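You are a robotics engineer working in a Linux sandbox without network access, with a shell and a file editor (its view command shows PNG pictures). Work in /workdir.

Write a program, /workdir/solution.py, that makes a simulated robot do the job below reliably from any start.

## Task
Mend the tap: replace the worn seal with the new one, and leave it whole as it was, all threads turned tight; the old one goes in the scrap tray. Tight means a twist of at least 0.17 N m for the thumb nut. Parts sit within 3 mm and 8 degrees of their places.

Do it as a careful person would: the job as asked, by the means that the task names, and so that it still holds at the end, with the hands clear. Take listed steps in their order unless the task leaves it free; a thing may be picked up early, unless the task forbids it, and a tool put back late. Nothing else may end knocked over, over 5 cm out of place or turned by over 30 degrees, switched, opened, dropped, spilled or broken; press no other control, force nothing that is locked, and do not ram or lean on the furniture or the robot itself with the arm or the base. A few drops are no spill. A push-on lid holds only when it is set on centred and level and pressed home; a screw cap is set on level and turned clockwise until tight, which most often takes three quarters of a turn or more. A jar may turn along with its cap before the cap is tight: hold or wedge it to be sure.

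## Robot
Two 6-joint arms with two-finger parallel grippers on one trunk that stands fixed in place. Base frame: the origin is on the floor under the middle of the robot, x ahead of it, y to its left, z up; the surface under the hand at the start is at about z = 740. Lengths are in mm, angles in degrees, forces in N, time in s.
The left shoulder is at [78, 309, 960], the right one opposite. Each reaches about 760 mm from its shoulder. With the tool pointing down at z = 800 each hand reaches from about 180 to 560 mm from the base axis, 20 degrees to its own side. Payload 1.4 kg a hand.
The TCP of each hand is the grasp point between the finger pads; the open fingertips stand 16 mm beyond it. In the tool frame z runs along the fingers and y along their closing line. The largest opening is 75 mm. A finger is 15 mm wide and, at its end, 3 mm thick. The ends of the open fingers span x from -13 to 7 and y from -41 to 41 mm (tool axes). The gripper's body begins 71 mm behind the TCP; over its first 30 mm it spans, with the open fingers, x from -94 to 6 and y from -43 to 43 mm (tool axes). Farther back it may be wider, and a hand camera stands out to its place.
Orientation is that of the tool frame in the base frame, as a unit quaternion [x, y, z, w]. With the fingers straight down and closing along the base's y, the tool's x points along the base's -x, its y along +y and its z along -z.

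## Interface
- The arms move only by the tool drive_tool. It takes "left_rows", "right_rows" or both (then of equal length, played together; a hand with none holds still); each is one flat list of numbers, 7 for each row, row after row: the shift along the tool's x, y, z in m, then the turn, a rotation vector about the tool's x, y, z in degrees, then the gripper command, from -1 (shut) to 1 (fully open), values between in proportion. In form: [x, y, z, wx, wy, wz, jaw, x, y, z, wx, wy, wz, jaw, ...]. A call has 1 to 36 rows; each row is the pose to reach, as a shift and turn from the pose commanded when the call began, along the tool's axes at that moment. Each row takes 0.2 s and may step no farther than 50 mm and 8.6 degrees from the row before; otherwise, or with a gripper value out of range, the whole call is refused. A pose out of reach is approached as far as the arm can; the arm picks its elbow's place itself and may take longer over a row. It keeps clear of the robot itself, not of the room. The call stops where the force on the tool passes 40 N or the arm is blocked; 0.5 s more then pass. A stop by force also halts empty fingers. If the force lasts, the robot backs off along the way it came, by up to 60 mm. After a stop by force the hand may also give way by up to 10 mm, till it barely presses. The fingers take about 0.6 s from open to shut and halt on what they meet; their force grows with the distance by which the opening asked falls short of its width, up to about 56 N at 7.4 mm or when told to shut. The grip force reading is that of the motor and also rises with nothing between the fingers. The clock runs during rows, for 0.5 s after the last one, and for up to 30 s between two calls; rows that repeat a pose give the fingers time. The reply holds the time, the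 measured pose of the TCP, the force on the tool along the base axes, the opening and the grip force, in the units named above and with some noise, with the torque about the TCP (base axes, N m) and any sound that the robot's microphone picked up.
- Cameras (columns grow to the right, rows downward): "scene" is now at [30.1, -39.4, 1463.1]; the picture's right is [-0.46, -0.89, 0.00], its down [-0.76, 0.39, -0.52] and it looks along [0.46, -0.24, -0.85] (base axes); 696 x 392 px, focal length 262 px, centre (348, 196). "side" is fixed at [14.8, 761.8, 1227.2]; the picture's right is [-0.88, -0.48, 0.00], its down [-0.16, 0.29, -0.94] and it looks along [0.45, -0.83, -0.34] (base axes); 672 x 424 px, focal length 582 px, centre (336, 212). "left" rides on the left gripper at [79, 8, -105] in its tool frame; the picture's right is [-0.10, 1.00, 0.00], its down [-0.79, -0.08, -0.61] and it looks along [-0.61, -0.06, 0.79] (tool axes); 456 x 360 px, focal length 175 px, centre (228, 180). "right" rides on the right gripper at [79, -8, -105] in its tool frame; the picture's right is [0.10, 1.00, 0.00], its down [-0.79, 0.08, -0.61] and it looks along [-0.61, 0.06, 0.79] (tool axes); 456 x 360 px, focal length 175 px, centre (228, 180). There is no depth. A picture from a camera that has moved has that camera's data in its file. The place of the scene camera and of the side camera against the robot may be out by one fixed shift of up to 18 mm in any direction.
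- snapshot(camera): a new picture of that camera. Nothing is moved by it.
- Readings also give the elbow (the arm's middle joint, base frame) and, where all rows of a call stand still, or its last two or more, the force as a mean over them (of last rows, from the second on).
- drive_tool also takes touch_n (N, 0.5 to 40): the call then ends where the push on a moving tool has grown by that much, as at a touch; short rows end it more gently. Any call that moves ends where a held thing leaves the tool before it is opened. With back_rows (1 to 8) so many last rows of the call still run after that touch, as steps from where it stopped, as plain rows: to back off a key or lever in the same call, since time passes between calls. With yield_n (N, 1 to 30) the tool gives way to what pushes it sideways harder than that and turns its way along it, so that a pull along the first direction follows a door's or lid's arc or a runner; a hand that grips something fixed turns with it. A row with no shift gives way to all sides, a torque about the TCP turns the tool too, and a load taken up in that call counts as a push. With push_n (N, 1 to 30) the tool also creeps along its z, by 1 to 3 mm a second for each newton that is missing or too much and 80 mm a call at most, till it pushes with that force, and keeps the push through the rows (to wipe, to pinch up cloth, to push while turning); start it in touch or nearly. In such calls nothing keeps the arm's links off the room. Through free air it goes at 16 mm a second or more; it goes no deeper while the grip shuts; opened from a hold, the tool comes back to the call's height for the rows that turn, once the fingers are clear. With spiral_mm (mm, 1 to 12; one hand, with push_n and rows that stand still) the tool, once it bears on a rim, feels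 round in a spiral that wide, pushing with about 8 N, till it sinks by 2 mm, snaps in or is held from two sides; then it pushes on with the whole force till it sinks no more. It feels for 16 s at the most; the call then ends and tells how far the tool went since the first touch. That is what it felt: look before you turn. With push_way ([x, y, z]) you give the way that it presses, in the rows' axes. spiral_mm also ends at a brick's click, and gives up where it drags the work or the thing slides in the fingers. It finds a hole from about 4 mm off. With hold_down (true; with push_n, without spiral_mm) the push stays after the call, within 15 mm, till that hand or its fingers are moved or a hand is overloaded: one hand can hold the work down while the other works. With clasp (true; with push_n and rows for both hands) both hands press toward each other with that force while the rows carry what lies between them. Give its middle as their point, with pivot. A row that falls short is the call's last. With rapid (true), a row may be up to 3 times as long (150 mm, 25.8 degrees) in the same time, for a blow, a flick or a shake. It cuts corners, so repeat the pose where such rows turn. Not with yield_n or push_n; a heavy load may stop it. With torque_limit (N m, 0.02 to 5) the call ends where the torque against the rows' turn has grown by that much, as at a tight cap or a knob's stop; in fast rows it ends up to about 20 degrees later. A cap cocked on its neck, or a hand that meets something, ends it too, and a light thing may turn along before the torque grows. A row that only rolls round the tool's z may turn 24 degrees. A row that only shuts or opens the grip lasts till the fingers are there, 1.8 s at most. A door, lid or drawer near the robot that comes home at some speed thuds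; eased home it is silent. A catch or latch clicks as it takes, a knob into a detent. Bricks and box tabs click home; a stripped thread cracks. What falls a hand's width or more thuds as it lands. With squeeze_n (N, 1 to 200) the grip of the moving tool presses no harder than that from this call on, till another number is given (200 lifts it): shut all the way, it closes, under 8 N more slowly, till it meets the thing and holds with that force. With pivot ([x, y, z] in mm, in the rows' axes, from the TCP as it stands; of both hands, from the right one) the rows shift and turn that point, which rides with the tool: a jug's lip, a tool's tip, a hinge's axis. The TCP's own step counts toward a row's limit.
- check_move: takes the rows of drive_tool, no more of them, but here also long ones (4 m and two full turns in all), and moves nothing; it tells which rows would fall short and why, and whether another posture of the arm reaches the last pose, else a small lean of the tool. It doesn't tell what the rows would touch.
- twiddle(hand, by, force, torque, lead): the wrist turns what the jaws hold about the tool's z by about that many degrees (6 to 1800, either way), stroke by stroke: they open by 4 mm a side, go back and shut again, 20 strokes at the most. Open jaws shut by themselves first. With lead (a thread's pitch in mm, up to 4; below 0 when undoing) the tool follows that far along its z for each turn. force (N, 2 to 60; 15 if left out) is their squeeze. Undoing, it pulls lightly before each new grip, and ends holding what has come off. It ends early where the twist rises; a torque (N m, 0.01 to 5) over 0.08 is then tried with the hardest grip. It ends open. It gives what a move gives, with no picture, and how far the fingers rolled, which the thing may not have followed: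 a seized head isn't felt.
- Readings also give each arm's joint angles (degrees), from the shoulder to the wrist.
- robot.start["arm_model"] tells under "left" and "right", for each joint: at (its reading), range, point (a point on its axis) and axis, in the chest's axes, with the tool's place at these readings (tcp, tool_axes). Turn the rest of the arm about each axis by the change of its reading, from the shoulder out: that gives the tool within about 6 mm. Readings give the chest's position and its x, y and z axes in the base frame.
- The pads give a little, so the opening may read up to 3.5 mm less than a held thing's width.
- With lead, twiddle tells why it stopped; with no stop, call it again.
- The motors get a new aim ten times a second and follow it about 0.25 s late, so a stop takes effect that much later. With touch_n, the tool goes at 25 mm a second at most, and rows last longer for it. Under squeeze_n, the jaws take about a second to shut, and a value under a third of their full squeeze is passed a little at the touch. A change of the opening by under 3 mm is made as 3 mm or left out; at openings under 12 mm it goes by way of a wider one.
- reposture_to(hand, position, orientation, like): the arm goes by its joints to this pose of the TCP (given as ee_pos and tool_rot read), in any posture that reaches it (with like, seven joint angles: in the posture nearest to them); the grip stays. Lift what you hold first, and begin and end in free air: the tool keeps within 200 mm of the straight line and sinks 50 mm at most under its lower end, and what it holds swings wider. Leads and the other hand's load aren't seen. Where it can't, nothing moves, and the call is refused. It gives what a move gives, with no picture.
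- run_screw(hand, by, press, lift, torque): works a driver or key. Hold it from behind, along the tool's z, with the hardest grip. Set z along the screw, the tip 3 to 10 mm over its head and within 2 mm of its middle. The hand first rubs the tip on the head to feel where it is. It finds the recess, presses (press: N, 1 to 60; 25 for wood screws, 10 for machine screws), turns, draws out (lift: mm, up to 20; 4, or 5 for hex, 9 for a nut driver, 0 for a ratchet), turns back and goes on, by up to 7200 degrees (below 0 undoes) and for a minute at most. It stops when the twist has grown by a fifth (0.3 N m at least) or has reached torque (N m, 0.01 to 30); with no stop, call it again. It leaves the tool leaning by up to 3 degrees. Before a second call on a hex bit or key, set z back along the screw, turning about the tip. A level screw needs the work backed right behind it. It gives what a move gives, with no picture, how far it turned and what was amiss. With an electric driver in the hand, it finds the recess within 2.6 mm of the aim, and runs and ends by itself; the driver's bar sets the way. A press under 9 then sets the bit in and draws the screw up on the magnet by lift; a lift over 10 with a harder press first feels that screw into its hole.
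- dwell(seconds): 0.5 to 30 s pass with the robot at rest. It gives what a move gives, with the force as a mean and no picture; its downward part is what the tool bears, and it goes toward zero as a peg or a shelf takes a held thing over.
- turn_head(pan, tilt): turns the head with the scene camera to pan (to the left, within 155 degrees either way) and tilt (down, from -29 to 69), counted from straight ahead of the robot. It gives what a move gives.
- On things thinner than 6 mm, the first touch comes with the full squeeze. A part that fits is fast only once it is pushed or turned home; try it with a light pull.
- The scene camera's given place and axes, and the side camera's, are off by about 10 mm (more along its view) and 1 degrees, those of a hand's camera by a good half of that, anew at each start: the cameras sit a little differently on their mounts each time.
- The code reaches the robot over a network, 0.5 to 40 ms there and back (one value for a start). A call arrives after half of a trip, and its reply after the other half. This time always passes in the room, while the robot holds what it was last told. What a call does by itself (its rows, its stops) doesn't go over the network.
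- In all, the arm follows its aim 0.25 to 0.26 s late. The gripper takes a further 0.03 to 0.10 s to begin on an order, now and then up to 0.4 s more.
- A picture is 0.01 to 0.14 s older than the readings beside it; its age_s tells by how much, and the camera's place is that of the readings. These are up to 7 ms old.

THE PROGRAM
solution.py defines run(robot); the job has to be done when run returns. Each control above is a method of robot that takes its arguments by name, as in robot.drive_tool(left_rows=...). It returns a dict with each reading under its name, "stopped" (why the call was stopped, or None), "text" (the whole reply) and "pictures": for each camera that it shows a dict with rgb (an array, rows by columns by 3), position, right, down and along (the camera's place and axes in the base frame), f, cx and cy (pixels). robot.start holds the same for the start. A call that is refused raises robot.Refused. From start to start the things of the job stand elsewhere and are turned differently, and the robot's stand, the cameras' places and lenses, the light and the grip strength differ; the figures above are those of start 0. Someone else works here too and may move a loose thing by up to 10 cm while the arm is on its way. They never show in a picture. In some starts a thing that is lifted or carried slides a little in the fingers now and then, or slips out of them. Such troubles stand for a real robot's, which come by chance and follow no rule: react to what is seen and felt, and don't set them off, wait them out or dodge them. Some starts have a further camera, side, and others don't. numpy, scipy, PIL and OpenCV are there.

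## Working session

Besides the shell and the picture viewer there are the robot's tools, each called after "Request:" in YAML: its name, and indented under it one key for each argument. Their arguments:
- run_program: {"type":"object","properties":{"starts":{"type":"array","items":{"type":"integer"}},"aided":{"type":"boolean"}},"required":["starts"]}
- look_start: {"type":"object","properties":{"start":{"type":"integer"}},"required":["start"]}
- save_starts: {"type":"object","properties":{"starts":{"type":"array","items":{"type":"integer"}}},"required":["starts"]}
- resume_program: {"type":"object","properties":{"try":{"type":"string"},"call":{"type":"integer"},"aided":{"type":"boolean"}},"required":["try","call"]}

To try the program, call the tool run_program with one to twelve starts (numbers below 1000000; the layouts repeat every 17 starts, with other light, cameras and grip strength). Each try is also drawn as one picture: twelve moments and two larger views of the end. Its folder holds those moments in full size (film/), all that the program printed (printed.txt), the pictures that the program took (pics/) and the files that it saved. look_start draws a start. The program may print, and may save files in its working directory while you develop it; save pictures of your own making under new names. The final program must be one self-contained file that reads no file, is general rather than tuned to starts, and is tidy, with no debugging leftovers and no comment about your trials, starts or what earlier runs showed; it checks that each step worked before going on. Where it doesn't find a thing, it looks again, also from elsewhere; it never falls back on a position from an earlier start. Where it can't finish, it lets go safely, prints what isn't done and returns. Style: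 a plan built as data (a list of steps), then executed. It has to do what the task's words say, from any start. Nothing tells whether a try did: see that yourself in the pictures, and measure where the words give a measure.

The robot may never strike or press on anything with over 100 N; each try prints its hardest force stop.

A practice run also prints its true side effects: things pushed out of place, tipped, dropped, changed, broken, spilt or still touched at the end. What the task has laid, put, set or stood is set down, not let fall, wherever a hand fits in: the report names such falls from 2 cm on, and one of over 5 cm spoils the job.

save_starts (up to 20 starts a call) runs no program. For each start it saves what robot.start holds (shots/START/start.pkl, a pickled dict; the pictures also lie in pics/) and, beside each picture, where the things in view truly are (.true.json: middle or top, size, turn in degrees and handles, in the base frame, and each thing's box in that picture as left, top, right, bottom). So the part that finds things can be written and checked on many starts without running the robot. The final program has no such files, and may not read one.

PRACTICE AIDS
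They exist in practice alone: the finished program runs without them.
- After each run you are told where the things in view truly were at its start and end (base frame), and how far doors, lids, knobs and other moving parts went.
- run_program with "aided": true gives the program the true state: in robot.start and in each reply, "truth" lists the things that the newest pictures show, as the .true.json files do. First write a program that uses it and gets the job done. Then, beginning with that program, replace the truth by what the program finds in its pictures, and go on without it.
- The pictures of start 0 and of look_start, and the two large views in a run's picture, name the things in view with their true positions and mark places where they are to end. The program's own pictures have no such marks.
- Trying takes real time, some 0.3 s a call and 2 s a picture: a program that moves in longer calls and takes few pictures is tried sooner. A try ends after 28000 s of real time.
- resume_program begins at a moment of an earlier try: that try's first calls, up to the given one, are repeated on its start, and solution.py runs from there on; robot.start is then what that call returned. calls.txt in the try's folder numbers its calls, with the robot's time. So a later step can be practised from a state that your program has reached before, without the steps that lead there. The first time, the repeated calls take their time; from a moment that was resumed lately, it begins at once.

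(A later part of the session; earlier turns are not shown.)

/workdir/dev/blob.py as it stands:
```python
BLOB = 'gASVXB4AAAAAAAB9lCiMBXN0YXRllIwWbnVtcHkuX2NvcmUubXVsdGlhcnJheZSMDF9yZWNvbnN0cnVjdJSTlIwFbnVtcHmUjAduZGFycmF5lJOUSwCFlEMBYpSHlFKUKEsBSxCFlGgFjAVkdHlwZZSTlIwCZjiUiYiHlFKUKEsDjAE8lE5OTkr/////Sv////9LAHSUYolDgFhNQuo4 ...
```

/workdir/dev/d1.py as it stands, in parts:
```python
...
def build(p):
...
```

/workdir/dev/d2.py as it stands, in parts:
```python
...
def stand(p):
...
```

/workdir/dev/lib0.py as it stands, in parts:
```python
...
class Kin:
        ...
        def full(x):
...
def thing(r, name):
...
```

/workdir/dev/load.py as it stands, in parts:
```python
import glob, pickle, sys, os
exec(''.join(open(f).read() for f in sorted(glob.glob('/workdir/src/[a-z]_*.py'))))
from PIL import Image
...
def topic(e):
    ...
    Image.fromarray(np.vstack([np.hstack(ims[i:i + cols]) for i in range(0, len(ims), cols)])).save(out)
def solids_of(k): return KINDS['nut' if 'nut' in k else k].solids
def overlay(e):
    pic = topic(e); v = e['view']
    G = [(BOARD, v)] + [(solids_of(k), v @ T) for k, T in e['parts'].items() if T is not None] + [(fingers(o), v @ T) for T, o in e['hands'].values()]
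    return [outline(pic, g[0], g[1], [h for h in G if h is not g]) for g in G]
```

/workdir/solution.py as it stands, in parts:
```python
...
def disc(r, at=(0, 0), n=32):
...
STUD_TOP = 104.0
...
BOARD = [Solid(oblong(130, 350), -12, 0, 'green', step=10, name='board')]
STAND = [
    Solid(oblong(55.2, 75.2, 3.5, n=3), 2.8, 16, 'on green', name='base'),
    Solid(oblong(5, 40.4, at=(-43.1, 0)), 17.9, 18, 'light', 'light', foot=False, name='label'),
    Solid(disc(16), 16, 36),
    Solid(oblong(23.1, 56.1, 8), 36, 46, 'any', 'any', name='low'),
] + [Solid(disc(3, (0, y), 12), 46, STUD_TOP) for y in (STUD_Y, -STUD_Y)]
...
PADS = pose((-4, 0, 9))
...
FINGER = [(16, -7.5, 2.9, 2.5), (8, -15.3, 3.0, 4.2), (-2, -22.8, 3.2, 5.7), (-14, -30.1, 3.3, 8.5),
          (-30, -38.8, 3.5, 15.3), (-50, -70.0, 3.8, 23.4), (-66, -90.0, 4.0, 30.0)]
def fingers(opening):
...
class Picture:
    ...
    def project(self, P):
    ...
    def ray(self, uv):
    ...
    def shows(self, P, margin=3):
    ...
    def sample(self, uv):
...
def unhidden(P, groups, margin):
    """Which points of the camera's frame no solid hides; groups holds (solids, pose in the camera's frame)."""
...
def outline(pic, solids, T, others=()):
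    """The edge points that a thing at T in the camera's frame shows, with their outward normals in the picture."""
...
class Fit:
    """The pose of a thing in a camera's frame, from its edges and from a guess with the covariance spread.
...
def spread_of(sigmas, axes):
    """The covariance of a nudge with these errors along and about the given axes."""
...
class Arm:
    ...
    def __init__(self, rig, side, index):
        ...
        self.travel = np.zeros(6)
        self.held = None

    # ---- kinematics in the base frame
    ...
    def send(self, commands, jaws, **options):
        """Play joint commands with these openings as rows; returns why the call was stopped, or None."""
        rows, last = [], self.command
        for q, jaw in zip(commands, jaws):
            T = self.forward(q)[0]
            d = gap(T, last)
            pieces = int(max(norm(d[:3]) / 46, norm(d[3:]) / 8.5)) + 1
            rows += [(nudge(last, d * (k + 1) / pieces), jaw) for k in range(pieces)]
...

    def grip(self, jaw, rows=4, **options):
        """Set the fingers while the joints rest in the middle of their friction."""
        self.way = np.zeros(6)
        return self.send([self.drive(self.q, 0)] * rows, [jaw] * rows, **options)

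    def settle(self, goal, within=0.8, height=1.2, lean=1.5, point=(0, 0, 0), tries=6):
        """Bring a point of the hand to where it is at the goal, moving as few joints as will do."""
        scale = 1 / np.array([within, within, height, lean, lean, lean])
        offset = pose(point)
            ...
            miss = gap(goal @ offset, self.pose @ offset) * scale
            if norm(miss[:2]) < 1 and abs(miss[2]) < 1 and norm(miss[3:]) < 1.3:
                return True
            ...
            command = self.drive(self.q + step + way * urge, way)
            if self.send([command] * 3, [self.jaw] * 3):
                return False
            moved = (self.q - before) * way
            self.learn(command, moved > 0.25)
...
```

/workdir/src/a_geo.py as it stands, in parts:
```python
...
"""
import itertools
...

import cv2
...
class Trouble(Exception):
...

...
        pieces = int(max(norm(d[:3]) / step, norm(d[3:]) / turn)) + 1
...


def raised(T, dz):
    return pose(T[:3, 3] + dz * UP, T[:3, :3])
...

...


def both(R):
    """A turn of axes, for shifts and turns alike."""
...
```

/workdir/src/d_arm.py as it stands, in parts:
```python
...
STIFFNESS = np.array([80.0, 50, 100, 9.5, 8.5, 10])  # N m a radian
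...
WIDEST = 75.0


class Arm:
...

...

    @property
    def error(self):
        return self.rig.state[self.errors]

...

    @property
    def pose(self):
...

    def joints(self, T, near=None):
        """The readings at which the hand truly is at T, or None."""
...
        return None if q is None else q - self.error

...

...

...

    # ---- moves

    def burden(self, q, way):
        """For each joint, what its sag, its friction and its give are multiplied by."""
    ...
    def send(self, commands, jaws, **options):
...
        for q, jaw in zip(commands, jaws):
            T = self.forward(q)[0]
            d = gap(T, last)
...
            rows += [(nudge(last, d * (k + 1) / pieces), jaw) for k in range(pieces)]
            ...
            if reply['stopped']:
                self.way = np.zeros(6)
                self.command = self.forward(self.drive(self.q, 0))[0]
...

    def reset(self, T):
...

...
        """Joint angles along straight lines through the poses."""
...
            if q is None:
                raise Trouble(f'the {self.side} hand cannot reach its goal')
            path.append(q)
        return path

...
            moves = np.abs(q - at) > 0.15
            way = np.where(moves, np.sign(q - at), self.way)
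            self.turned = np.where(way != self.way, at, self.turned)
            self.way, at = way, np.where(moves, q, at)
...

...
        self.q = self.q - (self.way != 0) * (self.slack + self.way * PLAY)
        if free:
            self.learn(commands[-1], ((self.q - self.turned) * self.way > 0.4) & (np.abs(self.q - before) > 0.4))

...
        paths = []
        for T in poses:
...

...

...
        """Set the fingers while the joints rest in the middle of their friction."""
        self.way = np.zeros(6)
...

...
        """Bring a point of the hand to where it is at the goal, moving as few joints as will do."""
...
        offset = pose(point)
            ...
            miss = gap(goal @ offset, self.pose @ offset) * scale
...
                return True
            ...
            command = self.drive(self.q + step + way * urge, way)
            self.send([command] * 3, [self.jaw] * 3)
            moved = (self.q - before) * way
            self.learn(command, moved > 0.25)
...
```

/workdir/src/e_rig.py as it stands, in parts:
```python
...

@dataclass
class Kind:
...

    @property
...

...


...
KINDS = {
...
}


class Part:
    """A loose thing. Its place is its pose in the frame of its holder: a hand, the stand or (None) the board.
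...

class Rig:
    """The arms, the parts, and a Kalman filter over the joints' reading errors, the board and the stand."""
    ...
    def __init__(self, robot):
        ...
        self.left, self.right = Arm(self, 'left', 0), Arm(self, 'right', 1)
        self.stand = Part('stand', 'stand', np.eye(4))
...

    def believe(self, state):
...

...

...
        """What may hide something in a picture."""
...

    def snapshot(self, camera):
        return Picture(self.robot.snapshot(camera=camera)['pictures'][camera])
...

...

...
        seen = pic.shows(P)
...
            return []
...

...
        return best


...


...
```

```bash
cd /workdir && python3 - <<'EOF'
s = open('src/d_arm.py').read()
s = s.replace("WIDEST = 75.0\n", "LAG = np.array([0, 0, 0, 0.6, 0.6, 0.6])  # by how many rows the wrist follows later than the arm\nWIDEST = 75.0\n")
s = s.replace("        self.held = None\n", "")
a = s.index("    # ---- poses in the board's frame"); b = s.index("    def burden(self")
s = s[:a] + '''    # ---- poses in the board's frame

    @property
    def error(self):
        return self.rig.state[self.errors]

    def pose_at(self, q):
        return inv(self.rig.board) @ self.forward(q + self.error)[0]

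    @property
    def pose(self):
        return self.pose_at(self.q)

    def joints(self, T, near=None):
        """The readings at which the hand truly is at T, or None."""
        near = np.array([-self.heading(T), 35, 80, 35, 90, 0]) if near is None else near + self.error
        q = self.inverse(self.rig.board @ T, near)
        return None if q is None else q - self.error

    def reaches(self, *poses):
        """Whether the hand gets to all these poses with the elbow well bent."""
        return all(q is not None and q[2] > 38 for q in map(self.joints, poses))

    def offset(self, T):
        return T[:2, 3] - apply(inv(self.rig.board), self.pivots[0])[:2]

    def heading(self, T):
        """The direction from the arm's base to a pose."""
        return np.degrees(np.arctan2(*self.offset(T)[::-1]))

    # ---- moves

''' + s[b:]
s = s.replace("""        rows, last = [], self.command
""", """        rows, last, pace = [], self.command, 3 if options.get('rapid') else 1
""").replace("pieces = int(max(norm(d[:3]) / 46, norm(d[3:]) / 8.5)) + 1", "pieces = int(max(norm(d[:3]) / 46, norm(d[3:]) / 8.5) / pace) + 1")
a = s.index("    def route(self"); b = s.index("    def grip(self")
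s = s[:a] + '''    def route(self, poses, step, turn, since):
        """Joint angles along straight lines through the poses."""
        path, q = [], since
        for T in between([self.pose_at(since), *poses], step, turn):
            q = self.joints(T, q)
            if q is None:
                raise Trouble(f'the {self.side} hand cannot reach its goal')
            path.append(q)
        return path

    def lead(self, path, since):
        """The commands that draw the joints along a path against friction and lag, and then hold its end."""
        commands, at, around = [], since, [since, *path, path[-1]]
        for last, q, coming in zip(around, path, around[2:]):
            moves = np.abs(q - at) > 0.15
            way = np.where(moves, np.sign(q - at), self.way)
            self.turned = np.where(way != self.way, at, self.turned)
            self.way, at = way, np.where(moves, q, at)
            commands.append(self.drive(q, way) + LAG * (coming - last) / 2)
        return commands + [self.drive(path[-1], self.way)]

    def move(self, *poses, step=25.0, turn=5.0, jaw=None, free=True):
        """Move through the poses, pausing at each; free tells that the hand ends in free air."""
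        before, since, commands = self.q, self.q, []
        for path in self.legs(poses, step, turn):
            commands += self.lead(path, since)
            since = path[-1]
        commands.append(commands[-1])
        self.send(commands, [self.jaw if jaw is None else jaw] * len(commands))
        self.q = self.q - (self.way != 0) * (self.slack + self.way * PLAY)
        if free:
            self.learn(commands[-1], ((self.q - self.turned) * self.way > 0.4) & (np.abs(self.q - before) > 0.4))

    def legs(self, poses, step, turn):
        paths = []
        for T in poses:
            paths.append(self.route([T], step, turn, paths[-1][-1] if paths else self.q))
        return paths

    def swung(self, T, rise):
        """Where the hand gets from T when the shoulder alone lifts it by rise."""
        q = self.joints(T, self.q)
        if q is None:
            raise Trouble(f'the {self.side} hand cannot reach its goal')
        return self.pose_at(q + SHOULDER * rise / self.forward(q)[1][2, 1])

    def dip(self, depth):
        """Lower the hand by the shoulder alone, which keeps it on a known line."""
        self.way = SHOULDER.copy()
        fall = -SHOULDER * depth / self.forward(self.q)[1][2, 1]
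        self.send([self.drive(self.q + share * fall, self.way) for share in (0.25, 0.5, 0.75, 1, 1)], [self.jaw] * 5)

''' + s[b:]
s = s.replace("WIDEST = 75.0\n", "SHOULDER = np.eye(6)[1]\nWIDEST = 75.0\n")
s = s.replace("def grip(self, jaw, rows=4, **options):", "def grip(self, jaw, **options):").replace("return self.send([self.drive(self.q, 0)] * rows, [jaw] * rows, **options)", "self.send([self.drive(self.q, 0)] * 3, [self.jaw, jaw, jaw], **options)")
s = s.replace("def settle(self, goal, within=0.8, height=1.2, lean=1.5, point=(0, 0, 0), tries=6):", "def settle(self, goal, within, height, yaw=2.0, point=(0, 0, 0), tries=6):")
s = s.replace("scale = 1 / np.array([within, within, height, lean, lean, lean])", "scale = 1 / np.array([within, within, height, 1.2, 1.2, yaw])")
s = s.replace("if norm(miss[:2]) < 1 and abs(miss[2]) < 1 and norm(miss[3:]) < 1.3:", "if max(norm(miss[:2]), abs(miss[2]), norm(miss[3:5]), abs(miss[5])) < 1:")
s = s.replace("""            if self.send([command] * 3, [self.jaw] * 3):
                return False
""", """            self.send([command] * 3, [self.jaw] * 3)
""")
s = s.replace('''"""Play joint commands with these openings as rows; returns why the call was stopped, or None."""''', '''"""Play joint commands with these openings as rows."""''')
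s = s.replace("""                self.way = np.zeros(6)
                self.command = self.forward(self.drive(self.q, 0))[0]
                return reply['stopped']
        return None
""", """                self.way = np.zeros(6)
                self.command = self.forward(self.drive(self.q, 0))[0]
                self.trail_spread[:, 0, 0] += 1
                raise Trouble(f"the {self.side} hand was stopped: {reply['stopped']}")
""")
open('src/d_arm.py', 'w').write(s)

s = open('src/a_geo.py').read()
s = s.replace("def raised(T, dz):", '''def between(poses, step, turn):
    """Poses along straight lines from the first of them through the others, in steps no longer than these."""
    for A, B in zip(poses, poses[1:]):
        d = gap(B, A)
        pieces = int(max(norm(d[:3]) / step, norm(d[3:]) / turn)) + 1
        yield from (nudge(A, d * (k + 1) / pieces) for k in range(pieces))


def raised(T, dz):''').replace("import itertools\n", "import itertools\nfrom dataclasses import dataclass\n")
s = s.replace("def both(R):", '''def wrapped(angle):
    return (angle + 180) % 360 - 180


def both(R):''')
open('src/a_geo.py', 'w').write(s)

s = open('src/e_rig.py').read()
a = s.index("class Part:"); b = s.index("class Rig:")
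s = s[:a] + '''@dataclass
class Kind:
    """How a sort of thing looks and how it is taken."""
    solids: list
    size: float  # its footprint in square mm
    turns: int  # after how many degrees it looks the same again; 0 if it is round
    tint: str = None  # the colour of its top
    point: tuple = (0, 0, 0)  # the point of it that comes between the pads
    pad: tuple = (0, 0, 0)  # the point of the hand that comes there
    floor: float = 0  # how far the fingertips stay above its underside
    sides: tuple = None  # the only headings from which it can be taken
    width: float = 0
    gape: float = 0
    squeeze: float = 200
    weight: float = 0

    @property
    def height(self):
        return max(solid.corners[:, 2].max() for solid in self.solids)

    def hold(self, yaw, tilt):
        """The hand's pose in the thing's frame."""
        hand = hand_pose(self.point, yaw, tilt) @ inv(pose(self.pad))
        lowest = apply(hand @ inv(PADS), [(x, 0, FINGER[0][0]) for x in FINGER[0][1:3]])[:, 2].min()
        return raised(hand, max(0, self.floor - lowest))


SEAL_GRIP = dict(pad=(1.7, 0, 7), floor=3.8, width=36, gape=50, squeeze=14)
KINDS = {
    'stand': Kind(STAND, 16500, 360),
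    'tray': Kind(TRAY, 9000, 180),
    'nut': Kind(NUT, 450, 0, 'brass', (0, 0, 11), floor=2.5, width=24, gape=42, squeeze=45, weight=0.4),
    'flange': Kind(FLANGE, 5000, 180, None, (0, 0, 38), width=18, gape=42, weight=3.0),
    'body': Kind(BODY, 3200, 360, None, (-5.5, 0, 18), sides=(90, -90), width=58, gape=WIDEST, weight=3.6),
    'new seal': Kind(NEW_SEAL, 750, 0, 'white', **SEAL_GRIP),
    'worn seal': Kind(WORN_SEAL, 750, 0, 'brass', **SEAL_GRIP),
}


class Part:
    """A loose thing. Its place is its pose in the frame of its holder: a hand, the stand or (None) the board.

    home is its pose in the whole tap, entry the height at which it meets the studs or its seat.
    """

    def __init__(self, name, kind, place, holder=None, home=None, entry=None):
        self.name, self.kind, self.solids = name, KINDS[kind], KINDS[kind].solids
        self.place, self.holder, self.home, self.entry = place, holder, home, entry

    @property
    def pose(self):
        return self.place if self.holder is None else self.holder.pose @ self.place

    def put(self, T, holder):
        self.place, self.holder = T if holder is None else inv(holder.pose) @ T, holder


''' + s[b:]
s = s.replace("""        self.stand = Part('stand', 'stand', np.eye(4))
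        self.parts = {'stand': self.stand}
""", """        self.stand = Part('stand', 'stand', np.eye(4))
        parts = [self.stand, Part('tray', 'tray', flat(0, -265)),
                 Part('new seal', 'new seal', None, None, flat(0, 0, 46), 48.5)]
        parts += [Part(name, kind, home, self.stand, home, entry) for name, kind, home, entry in [
            ('worn seal', 'worn seal', flat(0, 0, 46), 48.5), ('body', 'body', flat(0, 0, 50), STUD_TOP),
            ('flange', 'flange', flat(0, 0, 84), STUD_TOP), ('left nut', 'nut', flat(*STUDS[0], 93), STUD_TOP),
            ('right nut', 'nut', flat(*STUDS[1], 93), STUD_TOP)]]
        self.parts = {part.name: part for part in parts}
""")
a = s.index("    def things(self"); b = s.index("    def snapshot(self")
s = s[:a] + '''    def others(self, *but):
        return [part for part in self.parts.values() if part not in but and part.place is not None]

    def things(self, view, *but):
        """What may hide something in a picture."""
        return ([(part.solids, view @ part.pose) for part in self.others(*but)]
                + [(fingers(arm.opening), view @ arm.pose) for arm in (self.left, self.right)])

''' + s[b:]
a = s.index("    def locate(self")
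s = s[:a] + '''    def locate(self, part, pic, view, guess, spread):
        """Fit a part near a guess with this covariance, both in the board's frame; gives its pose and the score."""
        fit = Fit(pic, part.solids, view @ guess, both(view) @ spread @ both(view).T, self.things(view, part))
        T = inv(view) @ fit.T
        return T, fit.score * min(fit.count / 20, 1) * tinted(pic, part, fit.T)

    def patches(self, pic, view, *but):
        """Where the board is seen covered by something that is not known: the middle and the area of each patch."""
        grid = np.stack(np.mgrid[-126:127:3, -345:346:3, 0:1], -1)[:, :, 0].astype(float)
        P = apply(view, grid.reshape(-1, 3))
        seen = pic.shows(P)
        seen[seen] = unhidden(P[seen], self.things(view, *but), 1 + 1.5 * norm(view[:3, 3]) / pic.focal)
        if seen.sum() < 500:
            return []
        green = greenness(pic.sample(pic.project(P).reshape(*grid.shape[:2], 2)))
        seen = seen.reshape(green.shape)
        count, labels = cv2.connectedComponents(np.uint8(seen & (green < 0.5 * np.median(green[seen]))))
        return [(grid[labels == k].mean(0), 9 * (labels == k).sum()) for k in range(1, count)]

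    def search(self, part, pic, view):
        """Look all over the board for a part; gives its likeliest pose and the score."""
        kind, eye = part.kind, inv(view)[:3, 3]
        riders = [other for other in self.others() if other.holder is part]
        best = None, 0.0
        for middle, area in self.patches(pic, view, part, *riders):
            if 0.3 * kind.size < area < 12 * kind.size:
                x, y, _ = middle + (eye - middle) * 0.4 * min(kind.height, 30) / eye[2]
                doubt = 0.12 * np.sqrt(area) + 2
                spread = np.diag(np.square([doubt, doubt, 1, 0.2, 0.2, 12 if kind.turns else 0.01]))
                for yaw in range(0, kind.turns or 1, 30):
                    best = max(best, self.locate(part, pic, view, flat(x, y, 0, yaw), spread), key=lambda b: b[1])
        return best


def greenness(rgb):
    return np.log((np.maximum(rgb[..., 1], 0) + 6) / (np.maximum(rgb[..., 0], 0) + 6))


def tinted(pic, part, T):
    """Whether the top of a round part at T in the camera's frame has its colour."""
    if part.kind.tint is None:
        return True
    ring = np.c_[disc(0.38 * part.kind.width), np.full(32, part.kind.height)]
    red, green, blue = np.median(pic.sample(pic.project(apply(T, ring))[None])[0], 0)
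    return (red > 1.35 * blue) == (part.kind.tint == 'brass') and red > 0.75 * green and red > 35


'''
open('src/e_rig.py', 'w').write(s)
EOF
cat > src/f_hands.py <<'EOF'
# ---------------------------------------------------------------- taking and putting

CARRY = 118.0  # the height at which a part clears the studs


class Lost(Trouble):
    """A part is not where it was believed to be."""


class Hands(Rig):
    """Finding, taking, carrying and setting down."""

    # ---- finding

    def resting(self, arm):
        return hand_pose((290, arm.sign * 380, 970), 0, 10)

    def rest(self, arm):
        self.travel(arm, inv(self.board) @ self.resting(arm))

    def overview(self, pan=0, tilt=50):
        """A picture of the head camera, and the board's pose in that camera's frame."""
        self.robot.turn_head(pan=pan, tilt=tilt)
        pic = self.snapshot('scene')
        rows, columns = np.nonzero((greenness(pic.image) > 0.25) & (pic.image[..., 1] > 1.1 * pic.image[..., 2]))
        rays = pic.ray(np.c_[columns, rows]) @ pic.read[:3, :3].T
        P = pic.read[:2, 3] + rays[:, :2] * (BENCH - pic.read[2, 3]) / np.minimum(rays[:, 2:], -0.01)
        P = P[(P[:, 0] > 100) & (norm(P) < 1000)]
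        if len(P) < 3000:
            raise Trouble('the board is not in sight')
        P = P[(np.abs(P - np.median(P, 0)) < (220, 520)).all(1)]
        view = inv(pic.read) @ flat(*np.percentile(P, (1, 99), 0).mean(0), BENCH)
        fit = Fit(pic, BOARD, view, spread_of([20, 30, 12, 1, 1, 3], view))
        if fit.score < 0.5:
            raise Trouble('the board is not recognised')
        return pic, fit.T

    def settle_down(self, part, T):
        """Believe that a part stands level on the board at T."""
        if part is self.stand:
            self.state[self.STAND_AT] = *T[:2, 3], yaw_of(T)
            self.spread[self.STAND_AT] = self.spread[:, self.STAND_AT] = 0
            self.spread[self.STAND_AT, self.STAND_AT] = np.diag([25, 25, 9])
            self.believe(self.state)
        else:
            part.put(flat(*T[:2, 3], 0, yaw_of(T)), None)

    def seek(self, part):
        """Look for a part all over the board: with the head, then with each hand from several places."""
        for arm in (self.left, self.right):
            self.rest(arm)
        T, score = self.search(part, *self.overview())
        if score > 0.6:
            return self.settle_down(part, T)
        for arm in (self.left, self.right):
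            for x, y, yaw in ((-70, 190, 0), (-60, 150, -55), (-70, 270, 0), (-90, 40, 0)):
                hand = hand_pose((x, arm.sign * y, 170), arm.sign * yaw, 15)
                if arm.reaches(hand):
                    self.travel(arm, hand, WIDEST)
                    T, score = self.search(part, self.look(arm), self.view(arm))
                    if score > 0.6:
                        return self.settle_down(part, T)
            self.rest(arm)
        raise Trouble(f'the {part.name} is nowhere to be seen')

    def observe(self, part, arm, doubt):
        """Look at a part that is not in the hand; gives how far it is from where it was believed to be."""
        pic, before = self.look(arm), part.pose
        if pic.score < 0.45:
            raise Lost(self.stand)
        if part.holder is not None:
            doubt = min(doubt, 0.7)
        spread = np.diag(np.square([doubt, doubt, 0.6, 0.2, 0.2, doubt if part.kind.turns else 0.01]))
        T, score = self.locate(part, pic, self.view(arm), before, spread)
        if score < 0.55 and part.holder is None:
            T, score = self.search(part, pic, self.view(arm))
            if score < 0.6:
                raise Lost(part)
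        if score >= 0.55:
            part.put(flat(*T[:3, 3], yaw_of(T)), part.holder)
        return norm(gap(part.pose, before)[[0, 1, 5]])

    def inspect(self, part, slide=2.0, z=None):
        """See how a part lies in the fingers; z is the height of its underside, where it rests on something."""
        arm = part.holder
        self.check_hold(part)
        pic = self.look(arm)
        for doubt in (slide, 6.0):
            spread = spread_of([doubt, 0.7, doubt, 0.8, 1.5 * doubt, 0.8], arm.pose)
            spread[5, 5] += doubt ** 2 if part.kind.turns else 0
            lever = np.eye(6)
            lever[:3, 3:] = np.radians(np.cross(np.eye(3), part.pose[:3, 3] - arm.pose[:3, 3])).T
            spread, guess = lever @ spread @ lever.T, part.pose
            if z is not None:
                gain = spread[2] / (spread[2, 2] + 0.1)
                guess, spread = nudge(guess, gain * (z - guess[2, 3])), spread - np.outer(gain, spread[2])
            T, score = self.locate(part, pic, self.view(arm), guess, spread)
            if score > 0.65:
                part.put(T, arm)
                return True
        return False

    def check_hold(self, part):
        if part.holder.opening < part.kind.width - 8:
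            raise Lost(part)

    # ---- planning

    def holds(self, part, arms, tilts):
        """The ways to take a part where it is, the easiest first: an arm, and its hand's pose in the part's frame."""
        T, kind, options = part.pose, part.kind, []
        relief, cloud = Relief(self.others(part), 6), hand_cloud(kind.gape)
        for arm in arms:
            ahead = arm.heading(T) - yaw_of(T)
            for yaw, tilt in itertools.product(kind.sides or ahead + np.arange(-75, 76, 15), tilts):
                effort = abs(tilt - 20) / 10 + abs(wrapped(yaw - ahead)) / 40 + norm(arm.offset(T)) / 40
                options.append((effort, arm, kind.hold(yaw, tilt)))
        for _, arm, hold in sorted(options, key=lambda option: option[0]):
            if self.workable(arm, T, hold, relief, cloud):
                yield arm, hold

    def workable(self, arm, T, hold, relief, cloud):
        """Whether the open hand has room round a part at T, and reaches it there and high above it."""
        hand = T @ hold
        return (abs(wrapped(yaw_of(hand) - arm.heading(hand))) < 100 and relief.room(apply(hand, cloud)) > 0.5
                and arm.reaches(hand, raised(hand, CARRY - T[2, 3])))

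    def spots(self, part, near):
        """Free places on the board for a part, the best first."""
        points = np.vstack([solid.points[::4] for solid in part.solids])
        tight, wide = (Relief(self.others(part), margin) for margin in (18, 40))
        options = []
        for x, y in itertools.product(range(-90, 91, 15), range(-315, 316, 15)):
            for yaw in (0, 90, -90) if part.kind.turns else (0,):
                P = apply(flat(x, y, 0, yaw), points)
                if (np.abs(P[:, :2]) < (112, 332)).all() and not tight.under(P).any():
                    crowding = 120 * np.mean(wide.under(P) > 0)
                    options.append((norm(np.subtract((x, y), near)) + crowding + abs(yaw) / 3, (x, y, 0, yaw)))
        return [flat(*spot) for _, spot in sorted(options)]

    def plan(self, part, goals, arms=None, tilts=range(10, 41, 5), into=None):
        """An arm, a hold and a goal for moving a part, or None; goals(arm) gives the poses to choose from."""
        relief, cloud = Relief(self.others(part, into), 6), hand_cloud(part.kind.gape)
        for arm, hold in itertools.islice(self.holds(part, arms or (self.left, self.right), tilts), 40):
            for goal in goals(arm):
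                swing = arm.heading(goal) - yaw_of(goal @ hold)
                for yaw in [0] if part.kind.turns or into is self.stand else swing + np.array([0, 25, -25, 50, -50]):
                    if self.workable(arm, goal @ flat(0, 0, 0, yaw), hold, relief, cloud):
                        return arm, hold, goal @ flat(0, 0, 0, yaw)
        return None

    # ---- moving

    def load_of(self, arm):
        return next((part for part in self.parts.values() if part.holder is arm), None)

    def travel(self, arm, goal, jaw=None):
        """Go up, across and down to a pose, high enough to clear all that stands on the board."""
        start, load = arm.pose, self.load_of(arm)
        if norm(gap(goal, start)) < 15 and jaw is None:
            return arm.move(goal, step=8)
        cloud = np.vstack([hand_cloud(max(arm.opening, jaw or 0))]
                          + [apply(load.place, solid.points) for solid in (load.solids if load else [])])
        aside = hand_pose((-90, arm.sign * 150, 0), -20 * arm.sign, 25)
        for margin, vias in itertools.product((12, 6), ([], [aside])):
            relief = Relief(self.others(load), margin)
            for z in np.arange(min(start[2, 3], goal[2, 3]), 240, 10):
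                way = [raised(T, max(0, z - T[2, 3])) for T in (start, *vias, goal)]
                if all(relief.room(apply(T, cloud)) > 0.7 * margin for T in [way[0], *between(way, 10, 5)]):
                    try:
                        arm.legs([*way, goal], 25, 10)
                    except Trouble:
                        break
                    if z > start[2, 3] + 1:
                        arm.move(way[0], step=15)
                    return arm.move(*way[1:], *[goal][:int(z > goal[2, 3] + 1)], jaw=jaw)
        raise Trouble(f'the {arm.side} hand finds no free way')

    def call_up(self, arm):
        """Send the other hand out of the way."""
        other = self.right if arm is self.left else self.left
        if norm(gap(self.board @ other.pose, self.resting(other))[:3]) > 50:
            self.rest(other)

    def take(self, part, arm, hold):
        """Take hold of a part and lift it free; gives False, with nothing touched, if it is found to have moved."""
        kind = part.kind
        self.call_up(arm)
        self.travel(arm, raised(part.pose @ hold, kind.height - hold[2, 3] + 28), kind.gape)
        if self.observe(part, arm, 6) > 15:
            return False
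        arm.move(raised(part.pose @ hold, kind.height - hold[2, 3] + 14), step=10)
        if self.observe(part, arm, 2) > 8:
            return False
        arm.settle(raised(part.pose @ hold, kind.height - hold[2, 3] + 14), 2.5, 3)
        arm.move(raised(part.pose @ hold, 4), step=6, free=False)
        if self.observe(part, arm, 2) > 8:
            return False
        arm.settle(arm.swung(part.pose @ hold, 4), 1.0, 1.5)
        arm.settle(part.pose @ hold, 1.5, 0.9, tries=3)
        arm.grip(0, squeeze_n=kind.squeeze)
        if abs(arm.opening - kind.width + 2) > 5:
            raise Trouble(f'the fingers missed the {part.name}')
        mounted, z = part.holder is self.stand, part.pose[2, 3]
        part.put(part.pose, arm)
        part.place[1, 3] -= apply(part.place, kind.point)[1]
        self.inspect(part, 1.5, z)
        self.lift(part, part.entry + 10 if mounted else z + 20)
        return True

    def lift(self, part, z):
        """Draw a held part straight up to a height, pulling harder while it stays."""
        arm = part.holder
        goal = raised(arm.pose, z - part.pose[2, 3])
        for pull in (0, 2, 4, 7, 10):
            arm.load = part.kind.weight + pull
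            arm.move(goal, step=4, free=False)
            self.check_hold(part)
            if part.pose[2, 3] > z - 7:
                arm.load = part.kind.weight
                return arm.move(raised(goal, 4), step=4)
        raise Trouble(f'the {part.name} does not come free')

    def release(self, part, holder, jaw=None):
        """Let go of a part where it rests, and rise off it."""
        arm = part.holder
        arm.load = 0.0
        arm.grip(jaw or part.kind.gape)
        part.put(flat(*part.pose[:3, 3], yaw_of(part.pose)), holder)
        arm.move(raised(arm.pose, part.pose[2, 3] + part.kind.height + 18 - arm.pose[2, 3]), step=8)

    def set_down(self, part, goal):
        """Carry a held part to a level pose, lower it till it rests and let go."""
        arm = part.holder
        self.inspect(part)
        self.travel(arm, raised(goal, 20) @ inv(part.place))
        self.inspect(part)
        arm.move(raised(goal, 5) @ inv(part.place), step=5, free=False)
        arm.load = 0.0
        arm.move(raised(goal, -2.5) @ inv(part.place), step=2.5, free=False)
        self.check_hold(part)
        self.release(part, None)
        part.place[2, 3] = goal[2, 3]


EOF
cat > src/g_job.py <<'EOF'
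# ---------------------------------------------------------------- the job

BENCH = 752.0  # about the height of the board's top, which is then measured
TRAY_FLOOR = 4.0
PITCH = 1.0
THREAD_START = 99.2  # the height at which a nut begins to grip its thread
NUT_GAPE = 34.0


class Thread:
    """Turning a nut on its stud, a quarter turn at a stroke, with the hand of that side."""

    def __init__(self, rig, nut):
        self.rig, self.nut = rig, nut
        self.arm = rig.left if nut.home[1, 3] > 0 else rig.right
        self.low, self.high = (-75, 15) if self.arm is rig.left else (-15, 75)
        for self.tilt in range(20, 46, 2):
            if self.arm.reaches(*(self.hand(yaw, z) for yaw in np.linspace(self.low, self.high, 3) for z in (93, 125))):
                return
        raise Trouble(f'the {nut.name} is out of reach')

    def hand(self, yaw, z=None):
        """The hand's pose on the nut, when that is at height z."""
        z = self.nut.place[2, 3] if z is None else z
        return self.rig.stand.pose @ flat(*self.nut.home[:2, 3], z) @ self.nut.kind.hold(yaw, self.tilt)

    def measure(self, doubt=1.0):
        """Look how high the nut is on its stud."""
        rig, nut = self.rig, self.nut
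        pic = rig.look(self.arm)
        if pic.score < 0.45:
            raise Lost(rig.stand)
        T, score = rig.locate(nut, pic, rig.view(self.arm), nut.pose, np.diag(np.square([0.3, 0.3, doubt, 0.1, 0.1, 0.01])))
        if score > 0.5:
            nut.place = flat(*nut.home[:2, 3], T[2, 3])
        return score > 0.5

    def approach(self, yaw):
        """Bring the open fingers round the nut."""
        self.rig.call_up(self.arm)
        self.rig.travel(self.arm, raised(self.hand(yaw), 28), NUT_GAPE)
        self.measure(2.0)
        self.arm.settle(raised(self.hand(yaw), 22), 2.0, 4)
        self.arm.move(self.hand(yaw), step=6, free=False)
        self.centre(yaw)

    def centre(self, yaw):
        self.measure()
        self.arm.settle(self.hand(yaw), 1.5, 1.5, 4)

    def play(self, legs, **options):
        """Play legs of (opening, from yaw, to yaw, lift) in one call: the fingers are set, then the hand turns."""
        arm, since, commands, jaws = self.arm, self.arm.q, [], []
        for jaw, start, end, lift in legs:
            arc = np.linspace(0, 1, int(abs(end - start) / 11.3) + 2)[1:]
            path = arm.route([raised(self.hand(start + s * (end - start)), lift * s ** 3) for s in arc], 30, 30, since)
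            leg = [commands[-1] if commands else arm.drive(since, 0)] + arm.lead(path, since)
            commands, jaws, since = commands + leg, jaws + [jaw] * len(leg), path[-1]
        arm.send(commands + commands[-1:], jaws + jaws[-1:], rapid=True, **options)

    def advance(self, degrees):
        self.nut.place[2, 3] = np.clip(self.nut.place[2, 3] + PITCH * degrees / 360, self.nut.home[2, 3], THREAD_START)

    def undo(self):
        """Turn the nut off; each stroke ends in a light pull, which lifts it once it is free."""
        arm, low, high = self.arm, self.low, self.high
        self.approach(low)
        back = []
        for stroke in range(1, 49):
            self.play(back + [(0, low, high, 9)], squeeze_n=200)
            self.advance(90)
            if gap(arm.pose, self.hand(high))[2] > 4.5:
                arm.move(raised(self.hand(high), 24), step=5, free=False)
                if gap(arm.pose, self.hand(high))[2] > 15 and arm.opening > 18:
                    self.nut.put(arm.pose @ inv(self.nut.kind.hold(high, self.tilt)), arm)
                    arm.load = self.nut.kind.weight
                    return
                arm.move(self.hand(high), step=5, free=False)
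            back = [(0, high, high, 0), (NUT_GAPE, high, low, 0)]
            if stroke % 6 == 1:
                self.play(back)
                self.centre(low)
                back = []
        raise Trouble(f'the {self.nut.name} does not come off')


class Mender(Hands):
    """The steps of the job."""

    def survey(self, _):
        for arm in (self.left, self.right):
            arm.reset(self.resting(arm))
        pic, view = self.overview()
        board = pic.read @ view
        self.state[self.BOARD_AT] = *board[:3, 3], yaw_of(board)
        T, score = self.search(self.parts['new seal'], pic, view)
        if score > 0.5:
            self.settle_down(self.parts['new seal'], T)
        for arm in (self.right, self.left):
            self.call_up(arm)
            arm.move(hand_pose((-90, arm.sign * 180, 100), -15 * arm.sign, 8), step=40, turn=8)
            self.calibrate(arm, self.snapshot(arm.side))
            self.look(arm)

    def parking(self, part):
        spots = {arm: self.spots(part, (-30, 130 * arm.sign))[:25] for arm in (self.left, self.right)}
        return spots.get

    def unscrew(self, nut):
        thread = Thread(self, nut)
        thread.undo()
        arm, hold = thread.arm, inv(nut.place)
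        relief, cloud = Relief(self.others(nut), 6), hand_cloud(nut.kind.gape)
        for spot, swing in itertools.product(self.parking(nut)(arm), (0, 25, -25)):
            goal = spot @ flat(0, 0, 0, arm.heading(spot) - yaw_of(hold) + swing)
            if self.workable(arm, goal, hold, relief, cloud):
                self.set_down(nut, goal)
                return self.observe(nut, arm, 4)
        raise Trouble(f'there is no room for the {nut.name}')

    def fetch(self, part, goals, **options):
        """Take a part in such a way that it can be put at one of the goals; gives that goal, or None."""
        for _ in range(4):
            plan = self.plan(part, goals(), **options)
            if plan is None:
                return None
            if self.take(part, *plan[:2]):
                return plan[2]
        raise Lost(part)

    def park(self, part):
        goal = self.fetch(part, lambda: self.parking(part))
        if goal is None:
            raise Trouble(f'there is no room for the {part.name}')
        arm = part.holder
        self.set_down(part, goal)
        self.observe(part, arm, 4)

    def scrap(self, part):
        tray = self.parts['tray']
        goal = self.fetch(part, lambda: lambda arm: [raised(tray.pose, TRAY_FLOOR)], into=tray)
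        if goal is None:
            raise Trouble('relay')
        self.set_down(part, goal)

    def insert(self, part, goal, sink):
        """Set a held part on the studs or in its seat; goal is its pose there, in the stand's frame."""
        arm = part.holder

        def hand(z, shift=(0, 0)):
            return self.stand.pose @ flat(*(goal[:2, 3] + shift), z, yaw_of(goal)) @ inv(part.place)

        self.inspect(part)
        self.travel(arm, hand(part.entry + 14))
        for attempt in range(10):
            shift = 0.4 * attempt ** 0.7 * np.array([np.cos(2.4 * attempt), np.sin(2.4 * attempt)])
            for _ in range(4):
                self.inspect(part, 1.0)
                before = arm.pose
                aimed = arm.settle(arm.swung(hand(part.entry, shift), 4), 0.5, 1.5, 0.5 if part.kind.turns else 3, part.place[:3, 3])
                if aimed and norm(gap(arm.pose, before)[:3]) < 3:
                    break
            arm.dip(part.pose[2, 3] - part.entry + 7)
            self.inspect(part, 1.0)
            if part.pose[2, 3] < part.entry - sink:
                return hand
            self.inspect(part, 1.0, part.entry)
            arm.move(arm.swung(arm.pose, 6), step=4, free=False)
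        raise Trouble(f'the {part.name} does not go on')

    def mount(self, part):
        turns = (0,) if part.kind.turns == 360 else (0, 180) if part.kind.turns else range(0, 360, 15)
        goal = self.fetch(part, lambda: lambda arm: [self.stand.pose @ part.home @ flat(0, 0, 0, yaw) for yaw in sorted(turns, key=lambda t: abs(wrapped(t)))], into=self.stand)
        if goal is None:
            raise Trouble('relay')
        arm = part.holder
        hand = self.insert(part, inv(self.stand.pose) @ goal, min(2.5, 0.5 * (part.entry - part.home[2, 3])))
        arm.move(hand(part.home[2, 3] + 2), step=3, free=False)
        arm.load = -1.0
        arm.move(hand(part.home[2, 3] - 2), step=2, free=False)
        self.inspect(part, 1.0)
        self.release(part, self.stand)
        self.observe(part, arm, 1)


PLAN = [
    ('survey', None),
    ('unscrew', 'left nut'),
    ('unscrew', 'right nut'),
    ('park', 'flange'),
    ('park', 'body'),
    ('scrap', 'worn seal'),
    ('mount', 'new seal'),
    ('mount', 'body'),
    ('mount', 'flange'),
]


def run(robot):
    mender = Mender(robot)
    for action, name in PLAN:
        getattr(mender, action)(mender.parts.get(name))
EOF
cat > dev/hooks.py <<'EOF'


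# ======== dev hooks
import pickle, time, base64, traceback
np.set_printoptions(suppress=True, linewidth=220, precision=2)
LOG, RAW = [], []
class Spy:
    def __init__(s, robot): s.r = robot; s.start = robot.start; s.Refused = robot.Refused; s.last = robot.start; s.truth = robot.start.get('truth'); s.n = 0; s.time = robot.start.get('time', 0)
    def __getattr__(s, name):
        f = getattr(s.r, name)
        def call(**kw):
            r = f(**kw); s.n += 1
            if name != 'snapshot': s.last = r; s.time = r.get('time', s.time)
            if 'truth' in r: s.truth = r['truth']
            if r.get('stopped'): print('   STOPPED', s.n, r['stopped'])
            for l in r['text'].split('\n'):
                if name != 'snapshot' and not l.startswith(('time', 'left', 'right', 'chest', 'head')): print('   TEXT', s.n, l)
            return r
        return call
def say(rig, *a): print(f'[{rig.robot.n} {rig.robot.time:.0f}s]', *a)
TRUE = {'left nut': 'thumb nut', 'right nut': 'thumb nut', 'flange': 'nozzle flange', 'body': 'valve body', 'stand': 'tap stand', 'tray': 'scrap tray'}
def true_of(rig, part, T):
    c = [t for t in rig.robot.truth or [] if t['name'] == TRUE.get(part.name, part.name)]
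    b = [t for t in (rig.robot.truth or []) + (rig.robot.start.get('truth') or []) if t['name'] == 'green parts board']
    if not c or not b or T is None: return ''
    mid = {'body': (-5.5, -16, 17), 'flange': (0, 0, 29), 'stand': (0, 0, 52), 'tray': (0, 0, 14)}.get(part.name, (0, 0, 8 if 'nut' in part.name else 6))
    d = min(((np.array(t['centre']) - b[0]['centre'] - (0, 0, 6) - apply(T, mid), t) for t in c), key=lambda x: norm(x[0]))
    return f"true-est {d[0].round(1)} yaw {d[1]['yaw'] + 90:.0f} tilt {d[1]['tilt']}"
def wrap(cls, name, after):
    f = getattr(cls, name)
    def g(self, *a, **k):
        pre = self.pose if isinstance(self, Arm) else a[0].pose if a and isinstance(a[0], Arm) else None
        n0 = getattr(self, 'robot', None) and self.robot.n
        r = f(self, *a, **k); after(self, r, pre, n0, *a, **k); return r
    setattr(cls, name, g)
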